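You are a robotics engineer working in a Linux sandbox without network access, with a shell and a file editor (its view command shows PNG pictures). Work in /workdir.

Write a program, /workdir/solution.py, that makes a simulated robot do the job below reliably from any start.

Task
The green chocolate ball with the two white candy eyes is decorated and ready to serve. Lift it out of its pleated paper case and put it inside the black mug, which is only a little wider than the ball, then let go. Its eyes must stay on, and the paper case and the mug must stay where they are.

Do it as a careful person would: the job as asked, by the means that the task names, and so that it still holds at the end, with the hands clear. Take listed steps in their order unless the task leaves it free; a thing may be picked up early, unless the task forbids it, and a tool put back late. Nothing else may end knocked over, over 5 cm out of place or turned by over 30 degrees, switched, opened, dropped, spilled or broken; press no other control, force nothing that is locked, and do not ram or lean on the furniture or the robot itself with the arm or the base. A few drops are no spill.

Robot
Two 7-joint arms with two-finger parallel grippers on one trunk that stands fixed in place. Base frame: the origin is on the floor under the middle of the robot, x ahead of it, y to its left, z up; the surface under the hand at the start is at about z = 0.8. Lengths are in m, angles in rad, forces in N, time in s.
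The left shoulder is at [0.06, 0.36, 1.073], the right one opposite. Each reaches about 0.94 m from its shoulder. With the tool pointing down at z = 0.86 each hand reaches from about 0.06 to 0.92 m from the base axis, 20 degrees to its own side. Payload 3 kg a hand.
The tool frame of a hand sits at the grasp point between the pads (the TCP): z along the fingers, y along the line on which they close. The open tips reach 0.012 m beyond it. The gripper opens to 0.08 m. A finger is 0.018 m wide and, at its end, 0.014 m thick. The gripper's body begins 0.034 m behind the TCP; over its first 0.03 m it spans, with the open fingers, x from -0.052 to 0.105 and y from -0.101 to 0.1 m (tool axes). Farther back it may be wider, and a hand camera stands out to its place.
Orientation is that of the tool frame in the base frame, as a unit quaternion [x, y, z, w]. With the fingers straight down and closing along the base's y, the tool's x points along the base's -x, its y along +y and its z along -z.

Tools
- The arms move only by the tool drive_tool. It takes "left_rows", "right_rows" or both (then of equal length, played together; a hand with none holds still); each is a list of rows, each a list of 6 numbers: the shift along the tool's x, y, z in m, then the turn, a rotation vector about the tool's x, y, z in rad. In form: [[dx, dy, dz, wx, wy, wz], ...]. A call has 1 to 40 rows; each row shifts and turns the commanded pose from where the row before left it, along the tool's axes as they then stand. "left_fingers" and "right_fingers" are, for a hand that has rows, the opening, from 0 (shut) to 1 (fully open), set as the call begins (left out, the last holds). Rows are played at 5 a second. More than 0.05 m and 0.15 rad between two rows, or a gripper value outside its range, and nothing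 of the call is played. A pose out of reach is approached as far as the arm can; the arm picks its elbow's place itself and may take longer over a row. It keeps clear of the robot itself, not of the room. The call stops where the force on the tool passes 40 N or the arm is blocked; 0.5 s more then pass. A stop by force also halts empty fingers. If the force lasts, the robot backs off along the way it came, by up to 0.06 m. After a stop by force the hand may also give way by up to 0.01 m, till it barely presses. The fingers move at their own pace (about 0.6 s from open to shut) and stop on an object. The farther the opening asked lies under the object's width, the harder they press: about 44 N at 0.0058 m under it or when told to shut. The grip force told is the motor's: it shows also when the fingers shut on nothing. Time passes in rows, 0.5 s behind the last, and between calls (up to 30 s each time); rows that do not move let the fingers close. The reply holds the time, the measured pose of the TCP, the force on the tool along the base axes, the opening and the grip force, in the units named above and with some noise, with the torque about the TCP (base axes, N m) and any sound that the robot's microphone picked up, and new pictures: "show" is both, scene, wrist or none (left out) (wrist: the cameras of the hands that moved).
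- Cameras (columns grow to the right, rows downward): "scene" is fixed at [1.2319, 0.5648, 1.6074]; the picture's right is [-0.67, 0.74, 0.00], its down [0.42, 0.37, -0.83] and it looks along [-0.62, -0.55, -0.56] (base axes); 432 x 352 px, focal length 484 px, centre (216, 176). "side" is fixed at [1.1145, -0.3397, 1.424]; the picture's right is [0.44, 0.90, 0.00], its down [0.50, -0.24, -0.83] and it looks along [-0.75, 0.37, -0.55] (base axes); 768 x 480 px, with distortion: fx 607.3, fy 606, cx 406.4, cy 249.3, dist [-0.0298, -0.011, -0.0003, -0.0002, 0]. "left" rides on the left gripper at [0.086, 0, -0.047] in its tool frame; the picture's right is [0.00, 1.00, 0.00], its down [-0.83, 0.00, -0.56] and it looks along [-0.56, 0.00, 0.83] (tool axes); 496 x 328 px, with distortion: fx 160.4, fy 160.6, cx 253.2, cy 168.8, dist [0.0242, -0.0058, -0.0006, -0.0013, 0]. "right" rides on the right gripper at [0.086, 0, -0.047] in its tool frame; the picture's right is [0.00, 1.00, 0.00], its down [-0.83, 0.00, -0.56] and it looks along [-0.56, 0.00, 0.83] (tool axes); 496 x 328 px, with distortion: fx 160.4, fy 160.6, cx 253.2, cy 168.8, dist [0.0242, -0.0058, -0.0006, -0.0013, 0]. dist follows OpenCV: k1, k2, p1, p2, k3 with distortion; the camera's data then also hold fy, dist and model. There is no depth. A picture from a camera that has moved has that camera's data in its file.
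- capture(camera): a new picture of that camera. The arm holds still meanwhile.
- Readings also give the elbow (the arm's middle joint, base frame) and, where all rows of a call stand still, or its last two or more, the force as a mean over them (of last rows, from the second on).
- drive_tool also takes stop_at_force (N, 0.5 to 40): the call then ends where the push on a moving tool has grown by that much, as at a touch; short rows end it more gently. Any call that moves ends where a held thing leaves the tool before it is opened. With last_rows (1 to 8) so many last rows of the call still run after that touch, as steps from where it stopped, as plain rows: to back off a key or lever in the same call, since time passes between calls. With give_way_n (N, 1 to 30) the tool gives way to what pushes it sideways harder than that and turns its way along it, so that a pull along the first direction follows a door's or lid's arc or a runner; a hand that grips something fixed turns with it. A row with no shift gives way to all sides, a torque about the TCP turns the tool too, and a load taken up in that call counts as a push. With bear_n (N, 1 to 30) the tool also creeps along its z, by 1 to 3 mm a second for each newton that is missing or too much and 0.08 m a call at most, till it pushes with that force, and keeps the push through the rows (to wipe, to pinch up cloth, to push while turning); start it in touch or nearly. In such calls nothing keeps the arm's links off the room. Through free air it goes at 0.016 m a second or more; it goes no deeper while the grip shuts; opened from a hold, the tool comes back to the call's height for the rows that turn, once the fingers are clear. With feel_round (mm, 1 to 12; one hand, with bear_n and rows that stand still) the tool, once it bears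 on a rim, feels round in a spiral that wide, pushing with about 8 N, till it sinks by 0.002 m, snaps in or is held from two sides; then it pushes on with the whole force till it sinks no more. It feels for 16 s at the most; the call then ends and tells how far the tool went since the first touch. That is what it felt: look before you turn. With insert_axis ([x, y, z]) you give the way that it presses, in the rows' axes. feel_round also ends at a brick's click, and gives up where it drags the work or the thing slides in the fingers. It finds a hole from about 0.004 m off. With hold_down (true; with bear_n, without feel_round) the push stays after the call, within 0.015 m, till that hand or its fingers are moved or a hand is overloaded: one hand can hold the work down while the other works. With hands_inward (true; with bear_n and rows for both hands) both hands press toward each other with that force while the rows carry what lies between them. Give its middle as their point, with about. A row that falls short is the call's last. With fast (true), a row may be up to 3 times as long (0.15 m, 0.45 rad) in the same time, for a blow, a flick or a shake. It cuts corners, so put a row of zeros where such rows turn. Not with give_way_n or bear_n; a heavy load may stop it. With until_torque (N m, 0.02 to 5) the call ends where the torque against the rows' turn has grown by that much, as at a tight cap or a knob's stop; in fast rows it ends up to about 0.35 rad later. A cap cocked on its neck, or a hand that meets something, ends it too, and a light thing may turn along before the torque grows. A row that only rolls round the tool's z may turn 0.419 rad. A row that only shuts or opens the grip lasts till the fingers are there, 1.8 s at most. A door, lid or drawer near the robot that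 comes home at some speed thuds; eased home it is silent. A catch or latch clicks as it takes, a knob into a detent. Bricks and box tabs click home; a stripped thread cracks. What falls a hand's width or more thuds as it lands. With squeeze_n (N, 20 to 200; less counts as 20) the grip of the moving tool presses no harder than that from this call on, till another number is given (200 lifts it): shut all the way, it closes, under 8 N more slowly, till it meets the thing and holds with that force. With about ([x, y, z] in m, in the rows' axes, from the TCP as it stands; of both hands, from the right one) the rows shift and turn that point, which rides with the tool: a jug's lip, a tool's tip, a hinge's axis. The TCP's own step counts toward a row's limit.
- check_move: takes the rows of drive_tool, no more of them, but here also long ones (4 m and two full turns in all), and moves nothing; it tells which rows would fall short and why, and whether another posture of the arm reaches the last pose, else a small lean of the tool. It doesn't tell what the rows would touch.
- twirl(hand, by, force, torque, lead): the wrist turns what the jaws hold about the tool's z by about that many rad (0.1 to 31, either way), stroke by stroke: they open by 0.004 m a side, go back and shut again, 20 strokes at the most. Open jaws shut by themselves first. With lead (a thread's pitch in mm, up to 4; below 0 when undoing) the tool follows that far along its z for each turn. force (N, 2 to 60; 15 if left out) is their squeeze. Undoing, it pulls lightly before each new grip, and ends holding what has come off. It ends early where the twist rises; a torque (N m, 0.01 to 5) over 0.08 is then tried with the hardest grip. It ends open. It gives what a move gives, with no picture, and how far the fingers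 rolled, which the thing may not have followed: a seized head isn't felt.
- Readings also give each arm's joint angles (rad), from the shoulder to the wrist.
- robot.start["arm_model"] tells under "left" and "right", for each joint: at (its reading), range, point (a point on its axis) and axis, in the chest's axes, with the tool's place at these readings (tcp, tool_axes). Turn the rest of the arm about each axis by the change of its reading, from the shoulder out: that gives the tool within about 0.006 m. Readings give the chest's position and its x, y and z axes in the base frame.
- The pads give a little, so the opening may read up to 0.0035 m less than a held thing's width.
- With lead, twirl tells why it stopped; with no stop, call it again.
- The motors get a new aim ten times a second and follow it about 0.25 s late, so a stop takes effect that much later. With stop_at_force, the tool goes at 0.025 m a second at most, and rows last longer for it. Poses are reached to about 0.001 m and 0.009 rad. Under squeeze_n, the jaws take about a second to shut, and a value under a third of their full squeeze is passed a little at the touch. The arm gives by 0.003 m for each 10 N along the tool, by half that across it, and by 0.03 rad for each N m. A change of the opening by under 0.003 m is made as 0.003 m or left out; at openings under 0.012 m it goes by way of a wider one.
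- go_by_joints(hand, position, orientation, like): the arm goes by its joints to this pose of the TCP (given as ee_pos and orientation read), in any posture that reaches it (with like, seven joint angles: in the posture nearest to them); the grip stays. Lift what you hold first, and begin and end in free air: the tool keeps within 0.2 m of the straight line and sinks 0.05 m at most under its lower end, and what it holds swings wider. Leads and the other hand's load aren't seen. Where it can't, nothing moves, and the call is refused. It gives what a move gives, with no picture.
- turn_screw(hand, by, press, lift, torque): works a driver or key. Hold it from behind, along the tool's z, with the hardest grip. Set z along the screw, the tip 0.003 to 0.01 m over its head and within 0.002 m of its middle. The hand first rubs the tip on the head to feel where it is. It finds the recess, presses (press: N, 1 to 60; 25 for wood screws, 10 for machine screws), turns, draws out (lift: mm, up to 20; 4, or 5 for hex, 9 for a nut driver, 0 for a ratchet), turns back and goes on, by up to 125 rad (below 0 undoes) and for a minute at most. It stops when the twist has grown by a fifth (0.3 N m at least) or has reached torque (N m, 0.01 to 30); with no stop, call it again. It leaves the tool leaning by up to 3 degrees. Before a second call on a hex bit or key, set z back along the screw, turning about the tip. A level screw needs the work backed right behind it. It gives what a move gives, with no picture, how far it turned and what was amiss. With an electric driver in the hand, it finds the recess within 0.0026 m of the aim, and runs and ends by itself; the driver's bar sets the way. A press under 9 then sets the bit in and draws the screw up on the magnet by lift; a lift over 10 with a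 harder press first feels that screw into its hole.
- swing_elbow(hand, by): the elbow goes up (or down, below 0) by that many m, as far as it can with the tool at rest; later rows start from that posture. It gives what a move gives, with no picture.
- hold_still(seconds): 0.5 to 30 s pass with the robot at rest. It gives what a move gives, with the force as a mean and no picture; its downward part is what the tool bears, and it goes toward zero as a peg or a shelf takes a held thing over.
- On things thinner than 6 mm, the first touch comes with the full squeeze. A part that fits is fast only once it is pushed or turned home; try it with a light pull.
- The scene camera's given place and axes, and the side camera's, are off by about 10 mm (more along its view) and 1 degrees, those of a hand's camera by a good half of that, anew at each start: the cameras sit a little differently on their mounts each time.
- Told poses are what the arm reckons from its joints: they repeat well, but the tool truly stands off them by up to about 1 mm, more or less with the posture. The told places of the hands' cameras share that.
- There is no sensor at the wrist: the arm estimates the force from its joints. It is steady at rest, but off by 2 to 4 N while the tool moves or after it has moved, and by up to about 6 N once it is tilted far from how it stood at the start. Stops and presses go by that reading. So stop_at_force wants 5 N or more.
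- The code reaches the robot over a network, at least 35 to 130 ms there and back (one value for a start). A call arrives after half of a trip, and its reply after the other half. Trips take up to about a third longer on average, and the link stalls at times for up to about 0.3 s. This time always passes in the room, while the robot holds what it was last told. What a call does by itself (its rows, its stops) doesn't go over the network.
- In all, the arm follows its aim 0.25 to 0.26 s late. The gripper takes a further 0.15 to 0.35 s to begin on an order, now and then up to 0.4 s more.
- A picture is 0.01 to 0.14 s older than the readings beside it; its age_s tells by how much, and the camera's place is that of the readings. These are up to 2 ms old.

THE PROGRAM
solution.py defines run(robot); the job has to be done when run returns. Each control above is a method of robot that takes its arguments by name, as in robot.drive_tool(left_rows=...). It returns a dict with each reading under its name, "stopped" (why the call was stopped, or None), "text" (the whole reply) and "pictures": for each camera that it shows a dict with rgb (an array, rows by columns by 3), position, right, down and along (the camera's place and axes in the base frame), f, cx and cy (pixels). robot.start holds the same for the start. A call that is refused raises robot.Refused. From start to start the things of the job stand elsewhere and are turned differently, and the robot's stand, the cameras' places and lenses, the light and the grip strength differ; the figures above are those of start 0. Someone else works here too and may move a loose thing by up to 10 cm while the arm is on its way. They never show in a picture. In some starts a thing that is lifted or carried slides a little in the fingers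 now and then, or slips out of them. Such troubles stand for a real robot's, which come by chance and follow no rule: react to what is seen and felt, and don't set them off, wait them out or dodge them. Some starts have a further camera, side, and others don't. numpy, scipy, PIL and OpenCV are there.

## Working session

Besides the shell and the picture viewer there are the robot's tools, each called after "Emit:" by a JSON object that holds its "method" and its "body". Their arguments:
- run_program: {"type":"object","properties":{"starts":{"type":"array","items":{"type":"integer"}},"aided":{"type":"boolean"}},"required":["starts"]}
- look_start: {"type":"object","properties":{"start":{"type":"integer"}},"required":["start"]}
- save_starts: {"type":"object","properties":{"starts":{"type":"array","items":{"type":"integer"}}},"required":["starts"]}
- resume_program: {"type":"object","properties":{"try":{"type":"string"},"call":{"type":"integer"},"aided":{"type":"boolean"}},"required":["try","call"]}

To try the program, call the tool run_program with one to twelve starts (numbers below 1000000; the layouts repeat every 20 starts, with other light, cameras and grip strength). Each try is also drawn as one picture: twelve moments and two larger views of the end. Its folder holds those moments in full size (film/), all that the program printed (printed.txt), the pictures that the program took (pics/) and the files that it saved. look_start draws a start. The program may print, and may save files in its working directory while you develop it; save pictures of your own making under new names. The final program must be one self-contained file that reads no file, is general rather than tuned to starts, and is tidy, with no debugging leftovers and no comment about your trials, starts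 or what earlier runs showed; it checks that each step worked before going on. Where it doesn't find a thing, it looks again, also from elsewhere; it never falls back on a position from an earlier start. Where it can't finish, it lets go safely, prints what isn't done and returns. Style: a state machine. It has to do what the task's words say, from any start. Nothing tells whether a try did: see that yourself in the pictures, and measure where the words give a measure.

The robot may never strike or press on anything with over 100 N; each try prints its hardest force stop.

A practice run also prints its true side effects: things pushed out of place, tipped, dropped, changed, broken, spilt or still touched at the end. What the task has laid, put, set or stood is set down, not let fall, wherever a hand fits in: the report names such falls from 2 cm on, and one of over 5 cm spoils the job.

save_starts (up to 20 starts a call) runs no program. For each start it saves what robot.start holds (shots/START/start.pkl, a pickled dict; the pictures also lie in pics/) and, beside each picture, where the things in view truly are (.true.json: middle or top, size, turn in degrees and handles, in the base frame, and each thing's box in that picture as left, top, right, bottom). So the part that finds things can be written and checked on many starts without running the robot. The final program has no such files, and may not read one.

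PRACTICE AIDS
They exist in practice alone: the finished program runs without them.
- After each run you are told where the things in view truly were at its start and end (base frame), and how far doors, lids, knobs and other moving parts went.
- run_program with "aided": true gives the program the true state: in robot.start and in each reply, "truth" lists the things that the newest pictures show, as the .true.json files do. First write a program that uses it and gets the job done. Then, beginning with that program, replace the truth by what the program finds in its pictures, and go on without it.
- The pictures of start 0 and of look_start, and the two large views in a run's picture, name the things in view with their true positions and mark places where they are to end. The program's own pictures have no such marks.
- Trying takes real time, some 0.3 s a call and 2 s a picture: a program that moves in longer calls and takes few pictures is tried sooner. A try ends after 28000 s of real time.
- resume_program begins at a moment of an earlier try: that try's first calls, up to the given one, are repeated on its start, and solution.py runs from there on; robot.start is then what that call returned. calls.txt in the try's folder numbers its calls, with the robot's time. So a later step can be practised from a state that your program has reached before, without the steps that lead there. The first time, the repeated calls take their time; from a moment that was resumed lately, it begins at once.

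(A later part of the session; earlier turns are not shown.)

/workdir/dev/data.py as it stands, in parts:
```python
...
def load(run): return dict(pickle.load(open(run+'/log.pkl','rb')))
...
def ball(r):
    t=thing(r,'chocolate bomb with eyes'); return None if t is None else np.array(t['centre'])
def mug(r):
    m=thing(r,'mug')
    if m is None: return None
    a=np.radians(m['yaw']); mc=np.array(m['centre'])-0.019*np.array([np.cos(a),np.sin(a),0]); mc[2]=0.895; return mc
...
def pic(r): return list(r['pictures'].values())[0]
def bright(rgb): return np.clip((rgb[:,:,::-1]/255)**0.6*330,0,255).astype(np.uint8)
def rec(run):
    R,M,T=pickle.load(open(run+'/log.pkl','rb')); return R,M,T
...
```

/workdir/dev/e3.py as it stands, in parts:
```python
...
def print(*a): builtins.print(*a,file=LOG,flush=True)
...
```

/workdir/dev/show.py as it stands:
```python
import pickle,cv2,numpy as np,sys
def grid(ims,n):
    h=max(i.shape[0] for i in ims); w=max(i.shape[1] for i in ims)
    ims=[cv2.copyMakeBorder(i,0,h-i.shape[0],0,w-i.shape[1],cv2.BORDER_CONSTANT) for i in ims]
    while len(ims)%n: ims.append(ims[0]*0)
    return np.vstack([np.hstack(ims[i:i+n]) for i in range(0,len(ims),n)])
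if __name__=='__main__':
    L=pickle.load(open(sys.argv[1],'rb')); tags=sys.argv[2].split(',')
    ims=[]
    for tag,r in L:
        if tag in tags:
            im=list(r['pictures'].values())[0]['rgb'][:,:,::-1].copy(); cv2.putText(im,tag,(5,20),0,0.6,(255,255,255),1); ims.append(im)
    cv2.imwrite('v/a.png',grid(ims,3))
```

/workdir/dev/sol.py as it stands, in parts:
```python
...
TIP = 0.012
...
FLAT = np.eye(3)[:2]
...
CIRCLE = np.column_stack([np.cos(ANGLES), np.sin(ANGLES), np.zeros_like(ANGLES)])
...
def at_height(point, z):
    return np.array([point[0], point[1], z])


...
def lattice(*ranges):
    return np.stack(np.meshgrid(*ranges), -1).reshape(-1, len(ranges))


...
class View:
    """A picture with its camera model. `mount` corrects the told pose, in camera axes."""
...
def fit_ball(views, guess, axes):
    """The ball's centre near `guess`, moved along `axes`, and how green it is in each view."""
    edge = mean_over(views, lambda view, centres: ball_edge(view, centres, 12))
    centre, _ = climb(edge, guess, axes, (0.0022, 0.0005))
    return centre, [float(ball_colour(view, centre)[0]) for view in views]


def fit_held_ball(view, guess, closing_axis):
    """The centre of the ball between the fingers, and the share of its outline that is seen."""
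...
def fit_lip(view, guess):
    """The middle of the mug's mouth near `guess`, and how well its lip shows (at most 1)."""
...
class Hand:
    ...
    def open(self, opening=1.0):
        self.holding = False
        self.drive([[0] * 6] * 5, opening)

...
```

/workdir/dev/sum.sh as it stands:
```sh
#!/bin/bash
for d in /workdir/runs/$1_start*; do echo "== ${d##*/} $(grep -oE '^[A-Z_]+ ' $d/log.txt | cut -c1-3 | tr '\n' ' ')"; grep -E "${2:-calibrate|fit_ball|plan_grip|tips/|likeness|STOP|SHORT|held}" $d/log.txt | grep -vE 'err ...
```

```bash
cd /workdir; dev/sum.sh 007 "" 1100
```

```text
== 007_start42 SEA INS FIN APP GRI LIF CAR LOW REL CHE END 
calibrate [ 1.7 -6.2 8.4 -10.4 11.1 0.8] table 0.7994|fit_ball err [ 0.3 -1.8 -1.8] col [84.4 66.3 58.2 72. 66.8]|plan_grip left off [-1.1 1.3 14.2] turn -0.45 lean 0.08 -0.09|fit_ball err [ 1.3 0.4 -1.8] col [53.5]|fit_ball err [ 1.8 -0.3 -1.8] col [44.1]|LIFT open 0.0621 tips/ball [ 0.4 -1.6 -0. ] |case_likeness 0.65|fit_held_ball 0.74 off [-1.1 1.5 0.4] err [ 0.4 0.2 -0.1]|STOP stopped in row 5 (left hand): the force on the tool changed by as much as was asked; the commanded pose now lies on the row's line, as far along as the tool got None 54.9|SHORT [536.8 -11.5 907.4] [-0. 0.3 -0. -2.5 -1.9 0.7]|RELEASE open 0.0621 tips/mug [1.4 0.3 0.4] |
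== 007_start43 SEA INS FIN APP GRI LIF CAR FIN FIN CAR FIN FIN CAR FIN FIN FIN FIN CAR FIN FIN CAR FIN FIN FIN FIN FIN FIN FIN FIN FIN GIV END 
calibrate [ 2.2 -1.8 -0.9 -1.1 16.2 3. ] table 0.8012|fit_ball err [ 0.3 -1.3 0.2] col [78.2 64.6 59.7 70. 65.1]|plan_grip left off [ 0. -0. 13.] turn -0.45 lean -0.00 0.00|fit_ball err [ 1.8 -0.1 0.2] col [65.8]|fit_ball err [0.8 0.9 0.2] col [55.7]|LIFT open 0.0619 tips/ball [-0.4 -0.9 1.1] |case_likeness 0.86|SHORT [ 570.3 -167.6 1171.2] [ -35.7 43.6 -32.7 -7271.4 -0.9 -4.4]|SHORT [ 420. 0. 1171.2] [ 115.1 -121.3 -33. -4435.8 -2.4 -3.2]|SHORT [ 500. 100. 1171.2] [ 34.8 -221.5 -32.9 -3135.8 -0.8 -4.4]|SHORT [ 680. 50. 1171.2] [ -145.2 -171.4 -32.9 -1435.8 -0.8 -4.4]|SHORT [ 450. 250. 1171.2] [ 84.8 -371.4 -32.9 -4835.8 -0.8 -4.4]|SHORT [ 430.1 -266.4 1171.2] [ 104.7 145. -32.9 -4435.8 -0.8 -4.4]|SHORT [ 570.3 -167.6 1171.2] [ -35.5 46.2 -32.9 -7235.8 -0.8 -4.4]|SHORT [ 420. 0. 1171.2] [ 114.8 -121.4 -32.9 -4435.8 -0.8 -4.4]|SHORT [ 500. 100. 1171.2] [ 34.8 -221.4 -32.9 -3135.8 -0.8 -4.4]|SHORT [762.3 51.7 899.2] [ -227.5 -173.1 239.1 -3572.1 -0.8 -4.4]|SHORT [762.3 51.7 846.2] [ -227.5 -173.1 292.1 -3572.1 -0.8 -4.4]|STOP None thud 119.2|SHORT [762.3 51.7 899.2] [ -227.5 -173.1 239
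== 007_start44 SEA INS FIN APP GRI LIF REC CHE INS APP GRI LIF CAR LOW REL CHE END 
calibrate [-0.3 0.7 1.5 1.3 -5.1 -0.7] table 0.8001|fit_ball err [ 0.7 -2.6 -0.2] col [75.6 56.8 52.7 63.5 58.7]|plan_grip left off [-1.6 0.1 13.3] turn 0.30 lean 0.12 -0.01|fit_ball err [-0.3 -0.4 -0.2] col [64.8]|fit_ball err [ 1.2 0.1 -0.2] col [72.3]|LIFT open 0.0619 tips/ball [-0.4 -2.9 1.3] |case_likeness 0.86|STOP stopped in row 4 (left hand): the held thing left the tool; the commanded pose is now the measured one thud 44.9|fit_ball err [-1. -0.9 -2.8] col [81.2 71.4 50. 60.3 47. ]|plan_grip left off [-1.6 0.4 13.9] turn 0.15 lean 0.12 -0.03|fit_ball err [-1. -0.4 -2.8] col [74.6]|fit_ball err [-1. 0.3 -2.8] col [75.1]|LIFT open 0.0619 tips/ball [-1.8 -0. -0.6] |case_likeness 0.68|fit_held_ball 0.80 off [ 2.8 -2.2 -5.5] err [ 2. -1.4 -2.8]|RELEASE open 0.0616 tips/mug [-2. 0.8 1.1] |
== 007_start45 SEA INS FIN APP GRI LIF CAR LOW REL CHE END 
calibrate [-0.2 4. -4.3 -1.7 5.9 3.3] table 0.8009|fit_ball err [-1. -1. 2.6] col [81.3 59.3 51.3 68.5 65. ]|plan_grip left off [-1.4 0.2 11.3] turn 0.30 lean 0.12 -0.01|fit_ball err [-2. -0.3 2.6] col [67.]|fit_ball err [-2.7 0.7 2.6] col [70.9]|LIFT open 0.0615 tips/ball [-1.5 0.1 2.9] |case_likeness 0.90|fit_held_ball 0.84 off [ 0.3 0.1 -4.3] err [0.1 1.1 1.4]|RELEASE open 0.0612 tips/mug [1.4 1.8 2.2] |
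== 007_start46 SEA INS FIN APP GRI LIF REC CHE INS APP GRI LIF CAR LOW REL CHE END 
calibrate [ 3.2 3.8 -2.2 -3. -11. -6.3] table 0.7993|fit_ball err [-1.2 -1.5 0.9] col [76.1 60.4 59.8 67.9 54.1]|plan_grip left off [-0.6 0.1 10.9] turn 0.15 lean 0.06 -0.01|fit_ball err [-0.7 0.2 0.9] col [63.6]|fit_ball err [-1.7 0.7 0.9] col [66.1]|LIFT open 0.0621 tips/ball [-1.7 -1.6 0. ] |case_likeness 0.88|STOP stopped in row 4 (left hand): the held thing left the tool; the commanded pose is now the measured one thud 44.9|fit_ball err [-0.4 -1.7 0.5] col [71.8 65.1 55.8 68.2 62.1]|plan_grip left off [-0.3 0.6 11.3] turn -0.75 lean 0.03 -0.05|fit_ball err [ 1.3 -0.5 0.5] col [58.3]|fit_ball err [-0.9 1. 0.5] col [58.6]|LIFT open 0.0621 tips/ball [-0.3 -1.9 -0.3] |case_likeness 0.80|fit_held_ball 0.82 off [-0.4 0.8 -0.3] err [ 0.4 0.1 -1.2]|RELEASE open 0.0605 tips/mug [ 1.5 -1.6 0.3] |
== 007_start47 SEA INS FIN APP GRI LIF CAR REC CHE INS APP GRI LIF CAR LOW REL CHE END 
calibrate [-1.8 1.7 1.9 0.1 -2.4 10.3] table 0.8000|fit_ball err [ 0.8 -2.9 -1.2] col [80.8 60. 49. 66.6 59.5]|plan_grip left off [ 0. -0. 13.2] turn -0.30 lean -0.00 0.00|fit_ball err [ 2.5 -0.2 -1.2] col [64.1]|fit_ball err [ 2.5 0.3 -1.2] col [50.8]|LIFT open 0.0618 tips/ball [ 0.7 -3.1 0.2] |case_likeness 0.76|STOP stopped in row 23 (left hand): the held thing left the tool; the commanded pose is now the measured one thud 48.7|calibrate [-4.2 1.1 -7.2 -3.4 3.1 0.3] table 0.8000|fit_ball err [-1.4 1. 0.1] col [87.4 89.6 90.4 87.3 83.6]|plan_grip right off [ 0. 0. 12.9] turn -0.45 lean -0.00 0.00|fit_ball err [-0.4 1. 0.1] col [98.9]|fit_ball err [1.8 1. 0.1] col [91.5]|LIFT open 0.0618 tips/ball [-1.7 0.6 1.1] |fit_held_ball 0.76 off [ 0.6 2.2 -7.3] err [-1.4 0.9 -0.3]|RELEASE open 0.0606 tips/mug [-3.7 0.4 0.9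] |
```

```bash
cd /workdir; sed -n '14,62p' runs/007_start43/log.txt | cut -c1-150; cat > dev/t16.py <<'E'
from data import *
from sol import *
R,M,T=rec('runs/007_start43'); ims=[]
for st,r in R:
    if st in('CARRY','FIND_MUG') and len(ims)<6: ims.append(bright(pic(r)['rgb']))
for st,r in R[9:22]: print(st,np.array(r['left_joint angles'])*100)
print([j['range'] for j in pickle.load(open('shots/0/start.pkl','rb'))['arm_model']['left']['joints']] if 'joints' in pickle.load(open('shots/0/start.pkl','rb'))['arm_model']['left'] else pickle.load(open('shots/0/start.pkl','rb'))['arm_model']['left'])
cv2.imwrite('v/a.png',grid(ims,3))
E
python dev/t16.py
```

```text
    fit_ball [762.8  53.9 833.2] err [0.8 0.9 0.2] col [55.7]
GRIP t=36 left [762.1  51.9 898.8] open 0.0801  
LIFT t=42 left [761.6  52.  846.1] open 0.0619 tips/ball [-0.4 -0.9  1.1] 
    case_likeness 0.86
CARRY t=46 left [762.4  51.9 975.2] open 0.0619  carry 0.976
    mugs 0.49@[399.7  29.7]e[ 0.9 -5. ]
FIND_MUG t=50 left [441.2  -3.4 989.8] open 0.0619  
    mugs 1.09@[400.7  33.8]e[ 1.9 -1. ]
FIND_MUG t=53 left [ 419.3   -0.8 1171.2] open 0.0619  
    mugs 0.94@[401.1  34.1]e[ 2.3 -0.6] 0.46@[567.5  23.9]e[168.7 -10.8]
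CARRY t=55 left [ 433.8    2.2 1058.8] open 0.0619  carry 0.976
    mugs 0.50@[399.7  29.4]e[ 0.9 -5.3]
FIND_MUG t=56 left [441.5  -5.  989.3] open 0.0619  
    mugs 0.85@[401.   34.7]e[ 2.2 -0. ]
FIND_MUG t=60 left [ 501.1  101.  1171.4] open 0.0619  
    mugs 0.97@[400.8  34.4]e[ 2.  -0.3] 0.46@[566.9  23.8]e[168.1 -10.9]
CARRY t=63 left [ 434.     2.5 1058.7] open 0.0619  carry 0.976
    mugs 0.49@[399.3  29.7]e[ 0.5 -5. ]
FIND_MUG t=65 left [440.8  -4.2 988.7] open 0.0619  
    mugs 0.52@[811.6   4.4]e[412.7 -30.4]
FIND_MUG t=70 left [ 679.9   51.3 1171.1] open 0.0619  
    mugs -
FIND_MUG t=75 left [ 806.5    3.7 1066.5] open 0.0619  
    mugs 1.22@[400.2  36.5]e[1.3 1.8]
FIND_MUG t=81 left [ 448.3  248.9 1169.9] open 0.0619  
    mugs 1.02@[400.9  34.1]e[ 2.  -0.6] 0.50@[567.7  24.4]e[168.8 -10.3]
CARRY t=85 left [ 434.7    5.1 1059.2] open 0.0619  carry 0.976
    mugs 0.47@[399.4  29.8]e[ 0.6 -4.9]
FIND_MUG t=86 left [442.   -5.1 989.5] open 0.0619  
    mugs 0.97@[401.3  32.6]e[ 2.5 -2.1]
FIND_MUG t=91 left [ 431.3 -265.4 1170.4] open 0.0619  
    mugs 1.01@[401.   34.2]e[ 2.2 -0.5] 0.46@[568.2  23.1]e[169.4 -11.6]
CARRY t=95 left [ 435.     0.8 1060.6] open 0.0619  carry 0.976
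    mugs 0.49@[399.5  29.8]e[ 0.7 -4.9]
FIND_MUG t=97 left [440.9  -4.3 989.8] open 0.0619  
   SHORT [ 570.3 -167.6 1171.2] [  -35.7    43.6   -32.7 -7271.4    -0.9    -4.4]
    mugs -
FIND_MUG t=104 left [ 534.6 -124.  1138.5] open 0.0619  
   SHORT [ 420.     0.  1171.2] [  115.1  -121.3   -33.  -4435.8    -2.4    -3.2]
    mugs -
FIND_MUG t=105 left [ 535.1 -121.3 1138.2] open 0.0619  
   SHORT [ 500.   100.  1171.2] [   34.8  -221.5   -32.9 -3135.8    -0.8    -4.4]
    mugs -
FIND_MUG t=106 left [ 534.8 -121.5 1138.3] open 0.0619  
   SHORT [ 680.    50.  1171.2] [ -145.2  -171.4   -32.9 -1435.8    -0.8    -4.4]
    mugs -
FIND_MUG t=107 left [ 534.8 -121.4 1138.3] open 0.0619  
   SHORT [ 450.   250.  1171.2] [   84.8  -371.4   -32.9 -4835.8    -0.8    -4.4]
    mugs -
LIFT [ 10.8  97.4  50.4 111.  -44.5 116.4 -26.9]
CARRY [ -1.9   5.1  78.5 224.8  -4.5  85.9   3.1]
FIND_MUG [-12.  -25.7  82.  199.8  18.8 132.1  63.7]
FIND_MUG [ -3.8 -10.8  78.2 219.    9.6 102.8  -7.3]
CARRY [ -2.4   6.1  79.4 223.9  -6.1  86.2   4.7]
FIND_MUG [ -7.  -19.2  55.3 199.3  10.6 131.1 -85.2]
FIND_MUG [ -6.3 -11.   80.8 219.    9.4 103.1  -7.2]
CARRY [ -5.1   6.1  81.9 224.4  -5.9  86.    4. ]
FIND_MUG [  -7.5   59.3   83.3  114.7  -42.8  156.7 -232.1]
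FIND_MUG [ 26.4  86.2  35.1  90.2 -29.1 111.7   8.9]
FIND_MUG [ -9.8 -52.5  30.7 231.1  15.7 133.2  53.6]
FIND_MUG [ 20.9  -9.1  53.9 219.2   5.2 103.1  -3.8]
CARRY [ 21.6   4.9  54.8 224.3  -3.1  85.7   1.9]
{'at': [0.25429, -0.20071, 0.1028, 2.07642, 0.02147, 1.26484, 0.34802], 'range': [[-2.86234, 2.86234], [-1.72788, 1.72788], [-2.86234, 2.86234], [0.10472, 3.03687], [-2.86234, 2.86234], [-0.57596, 3.12414], [-3.64774, 2.07694]], 'point': [[0.06, 0.36, 0.0], [0.06, 0.36, 0.0], [-0.001, 0.3758, 0.3097], [0.0748, 0.3474, 0.326], [0.4417, 0.2123, 0.289], [0.4417, 0.2123, 0.289], [0.5244, 0.1822, 0.182]], 'axis': [[0.0, 0.0, -1.0], [0.2515, 0.9679, 0.0], [0.1929, -0.0501, -0.9799], [0.3474, 0.9375, 0.0204], [-0.8963, 0.3256, 0.3012], [0.3414, 0.9399, -0.0001], [0.0001, 0.0001, 1.0]], 'slides': [False, False, False, False, False, False, False], 'tcp': [0.5243, 0.1822, 0.082], 'tool_axes': [[-1.0, 0.0003, 0.0001], [0.0003, 1.0, -0.0001], [-0.0001, -0.0001, -1.0]]}
```

View /workdir/v/a.png

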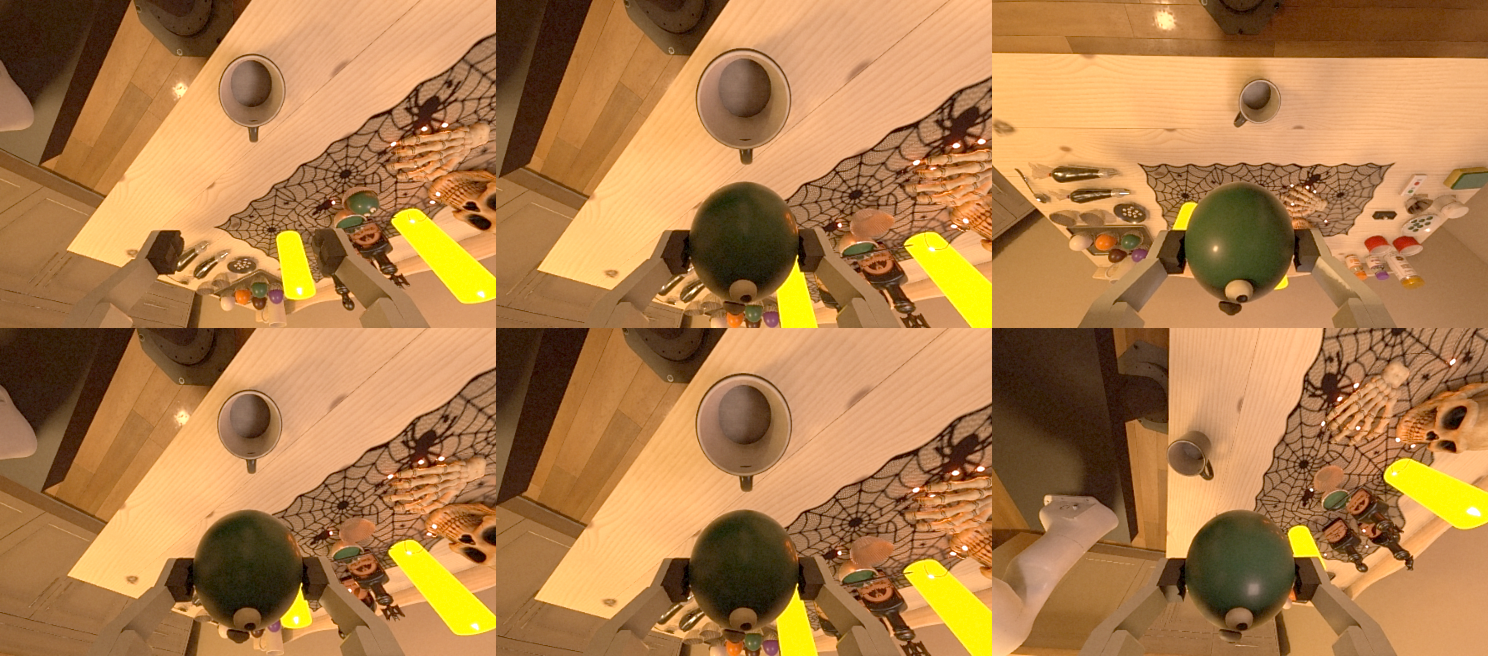

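```bash
cd /workdir; sed -n '/^CARRY/,/^GRIP/p' runs/007_start47/log.txt | head -24 | cut -c1-150; cat runs/007_start47/calls.txt | sed -n '22,34p' | cut -c1-160
```

```text
CARRY t=44 left [762.7  50.4 975. ] open 0.0618  carry 0.975
   STOP stopped in row 23 (left hand): the held thing left the tool; the commanded pose is now the measured one thud 48.7
RECOVER t=49 left [ 462.1 -273.9  987.2] open 0.0422  
CHECK t=52 left [ 462.2 -273.8 1049.8] open 0.08  
    mugs 1.35@[ 422.9 -233.9]e[ 0.1 -0.6]
    is_green False
INSPECT t=53 left [ 462.1 -299.5 1062.7] open 0.08  
    calibrate [-4.2  1.1 -7.2 -3.4  3.1  0.3] table 0.8000
    fit_ball [ 690.6 -369.   832.1] err [-1.4  1.   0.1] col [87.4 89.6 90.4 87.3 83.6]
    find_eyes 2 [ 14.9 -26.4  15.5  18.  -13.6  25.5]
APPROACH t=73 right [ 743.8 -341.1 1046.8] open 0.08  
    plan_grip right off [ 0.   0.  12.9] turn -0.45 lean -0.00 0.00
    fit_ball [ 691.6 -369.   832.1] err [-0.4  1.   0.1] col [98.9]
    fit_ball [ 693.8 -369.   832.1] err [1.8 1.  0.1] col [91.5]
GRIP t=87 right [ 691.1 -368.8  896.8] open 0.08  
CARRY t=96 right [ 690.7 -369.3  974. ] open 0.0606  carry 0.975
    mugs 1.29@[ 420.6 -232.5]e[-2.2  0.7]
    fit_held_ball 0.76 off [ 0.6  2.2 -7.3] err [-1.4  0.9 -0.3]
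LOWER t=100 right [ 476.  -214.4  988. ] open 0.0606  
    fit_lip 0.66 moved [-0.4 -0.4] err [-2.6  0.3]
RELEASE t=104 right [ 419.1 -232.8  907.9] open 0.0606 tips/mug [-3.7  0.4  0.9] 
CHECK t=106 right [ 419.1 -232.8  907.9] open 0.0756  
    mugs 1.54@[ 421.4 -231.7]e[-1.4  1.6]
    is_green True
22 40.2 s drive_tool
23 42.1 s drive_tool
24 42.2 s capture
25 43.6 s drive_tool
26 48.7 s drive_tool
27 49.7 s drive_tool
28 52.1 s drive_tool
29 52.8 s drive_tool
30 52.9 s capture
31 58.2 s drive_tool
32 61.0 s drive_tool
33 61.0 s capture
34 63.7 s drive_tool
```

View /workdir/runs/007_start47/film.png

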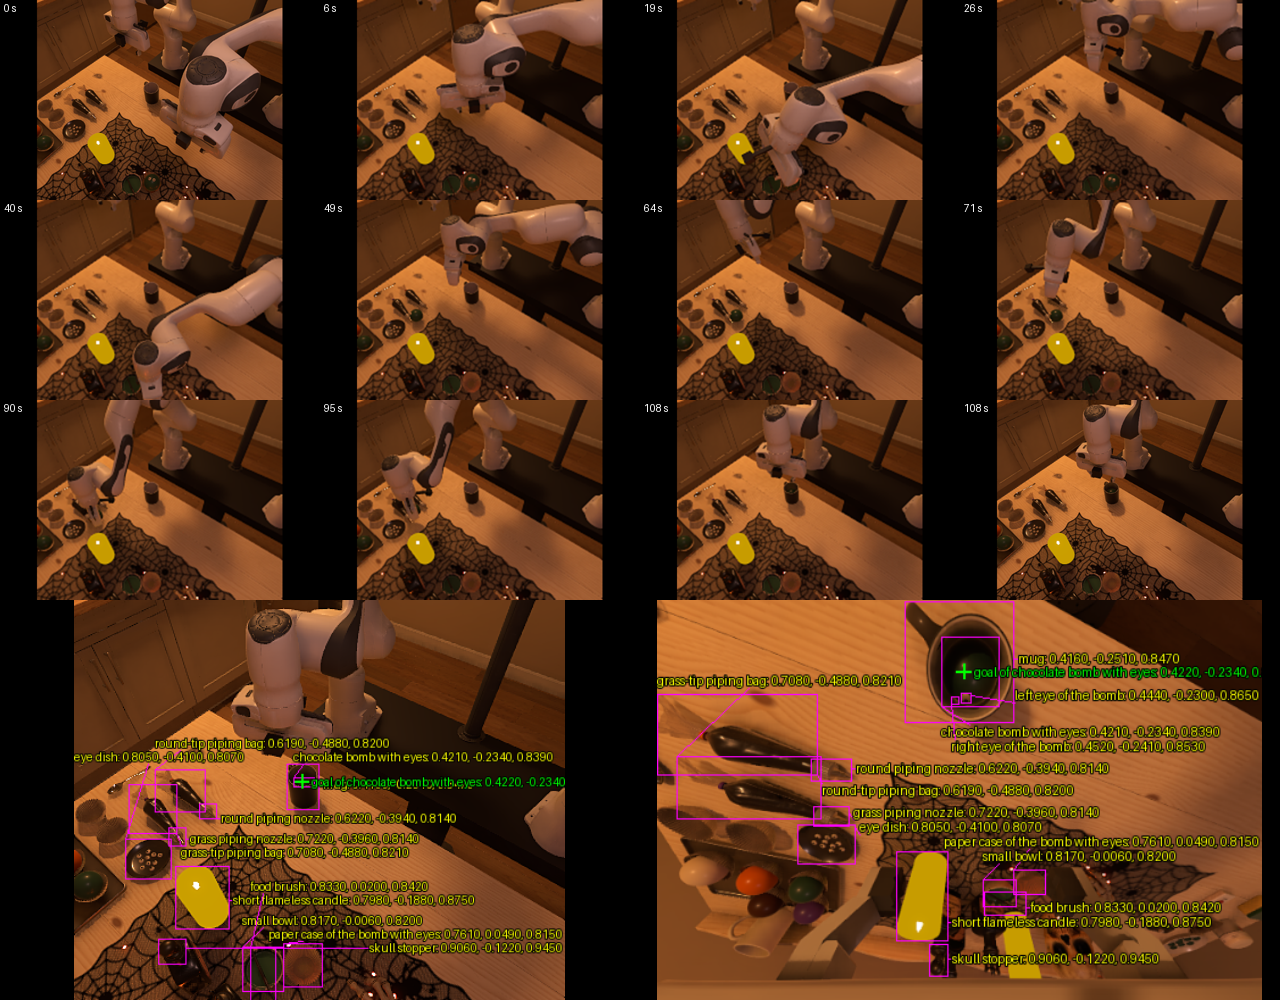

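```bash
cd /workdir; cat > dev/t17.py <<'E'
from data import *
from sol import *
def tool(r,s='left'): return np.array(r[s+'_ee_pos']),Rotation.from_quat(r[s+'_orientation']).as_matrix()
for run in sorted(glob.glob('runs/00[67]_*')):
    R,M,T=rec(run); b=ball(R[1][1]); S=lambda st:[r for s,r in R if s==st and 'left' in r['pictures']]
    V=[View(pic(r),M['left']) for r in S('INSPECT')[:5]]; H=[View(pic(r),M['left']) for r in S('APPROACH')[:2]]
    g=at_height(b,T+0.0325)+[0.001,0.001,0]
    o=[(fit_ball(v,g,FLAT)[0]-b)[:2]*1e3 for v in (V,H[:1],H[1:],H)]
    for st in('LIFT','LOWER'):
        for r in S(st)[:1]:
            v=View(pic(r),M['left'],True); p,A=tool(r); c,s=fit_held_ball(v,p+TIP*A[:,2],A[:,1]); o.append(f'{st} {s:.2f} {(c-ball(r))@A*1e3}')
            if st=='LOWER':
                t=mug(r); 
                def wide(g): 
                    return max((fit_lip(v,g+d) for d in np.c_[lattice([-.006,0,.006],[-.006,0,.006]),np.zeros(9)]),key=lambda a:a[1])
                c,s=wide(t+[.002,.001,0]); o.append(f'lip {s:.2f} {(c-t)@A[:,:2]*1e3} false {max(wide(t+d)[1] for d in .03*CIRCLE[::12]):.2f}')
    print(run[-2:],*o)
E
python dev/t17.py
```

```text
40 [ 0.5 -2.4] [ 1.5 -0.7] [ 1.5 -0.2] [ 1.5 -0.2] LIFT 0.69 [ 1.8 -0.  -3.6] LOWER 0.74 [ 0.9  0.8 -0. ] lip 0.42 [-0.1  0.5] false 0.21
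41 [ 0.  -1.7] [ 2.5 -2.7] [1.  0.5] [ 1.5 -0.2] LIFT 0.74 [ 0.2  0.  -2.3] LOWER 0.74 [-0.6  0.7 -1.3] lip 0.56 [-1.9  1.1] false 0.38
42 [ 0.5 -1.7] [1.5 0.5] [1. 1.] [1. 1.]
42 [ 0.  -1.7] [1.  0.5] [1.  0.5] [1.  0.5] LIFT 0.75 [-0.9  0.5  1.3] LOWER 0.67 [-2.   1.7  2.9] lip 0.61 [0.7 1.2] false 0.10
43 [ 0.  -1.2] [0.5 1. ] [0.  1.5] [0.5 1. ] LIFT 0.72 [-0.1  1.3 -1.2]
44 [ 0.5 -2.9] [-0.2 -0.2] [1.2 0. ] [1.2 0. ] LIFT 0.69 [-1.8  0.2  0.6] LOWER 0.73 [-3.2  0.7  2.2] lip 0.50 [-0.9 -1. ] false 0.15
45 [-0.2 -2.7] [1. 1.] [-1.  0.] [-1.  0.] LIFT 0.74 [ 0.3  1.3 -1. ] LOWER 0.82 [-1.4  0.9 -0.3] lip 0.52 [-0.5  1.7] false 0.27
46 [-0.7 -2.2] [1.5 1. ] [1. 1.] [1.5 1. ] LIFT 0.75 [-0.7  0.7 -0. ] LOWER 0.74 [0.9 0.5 0.9] lip 0.48 [-0.8  0.5] false 0.30
47 [ 0.5 -2.4] [2. 0.] [2.5 0. ] [2.5 0. ] LIFT 0.75 [ 0.1  1.  -0.7]
```

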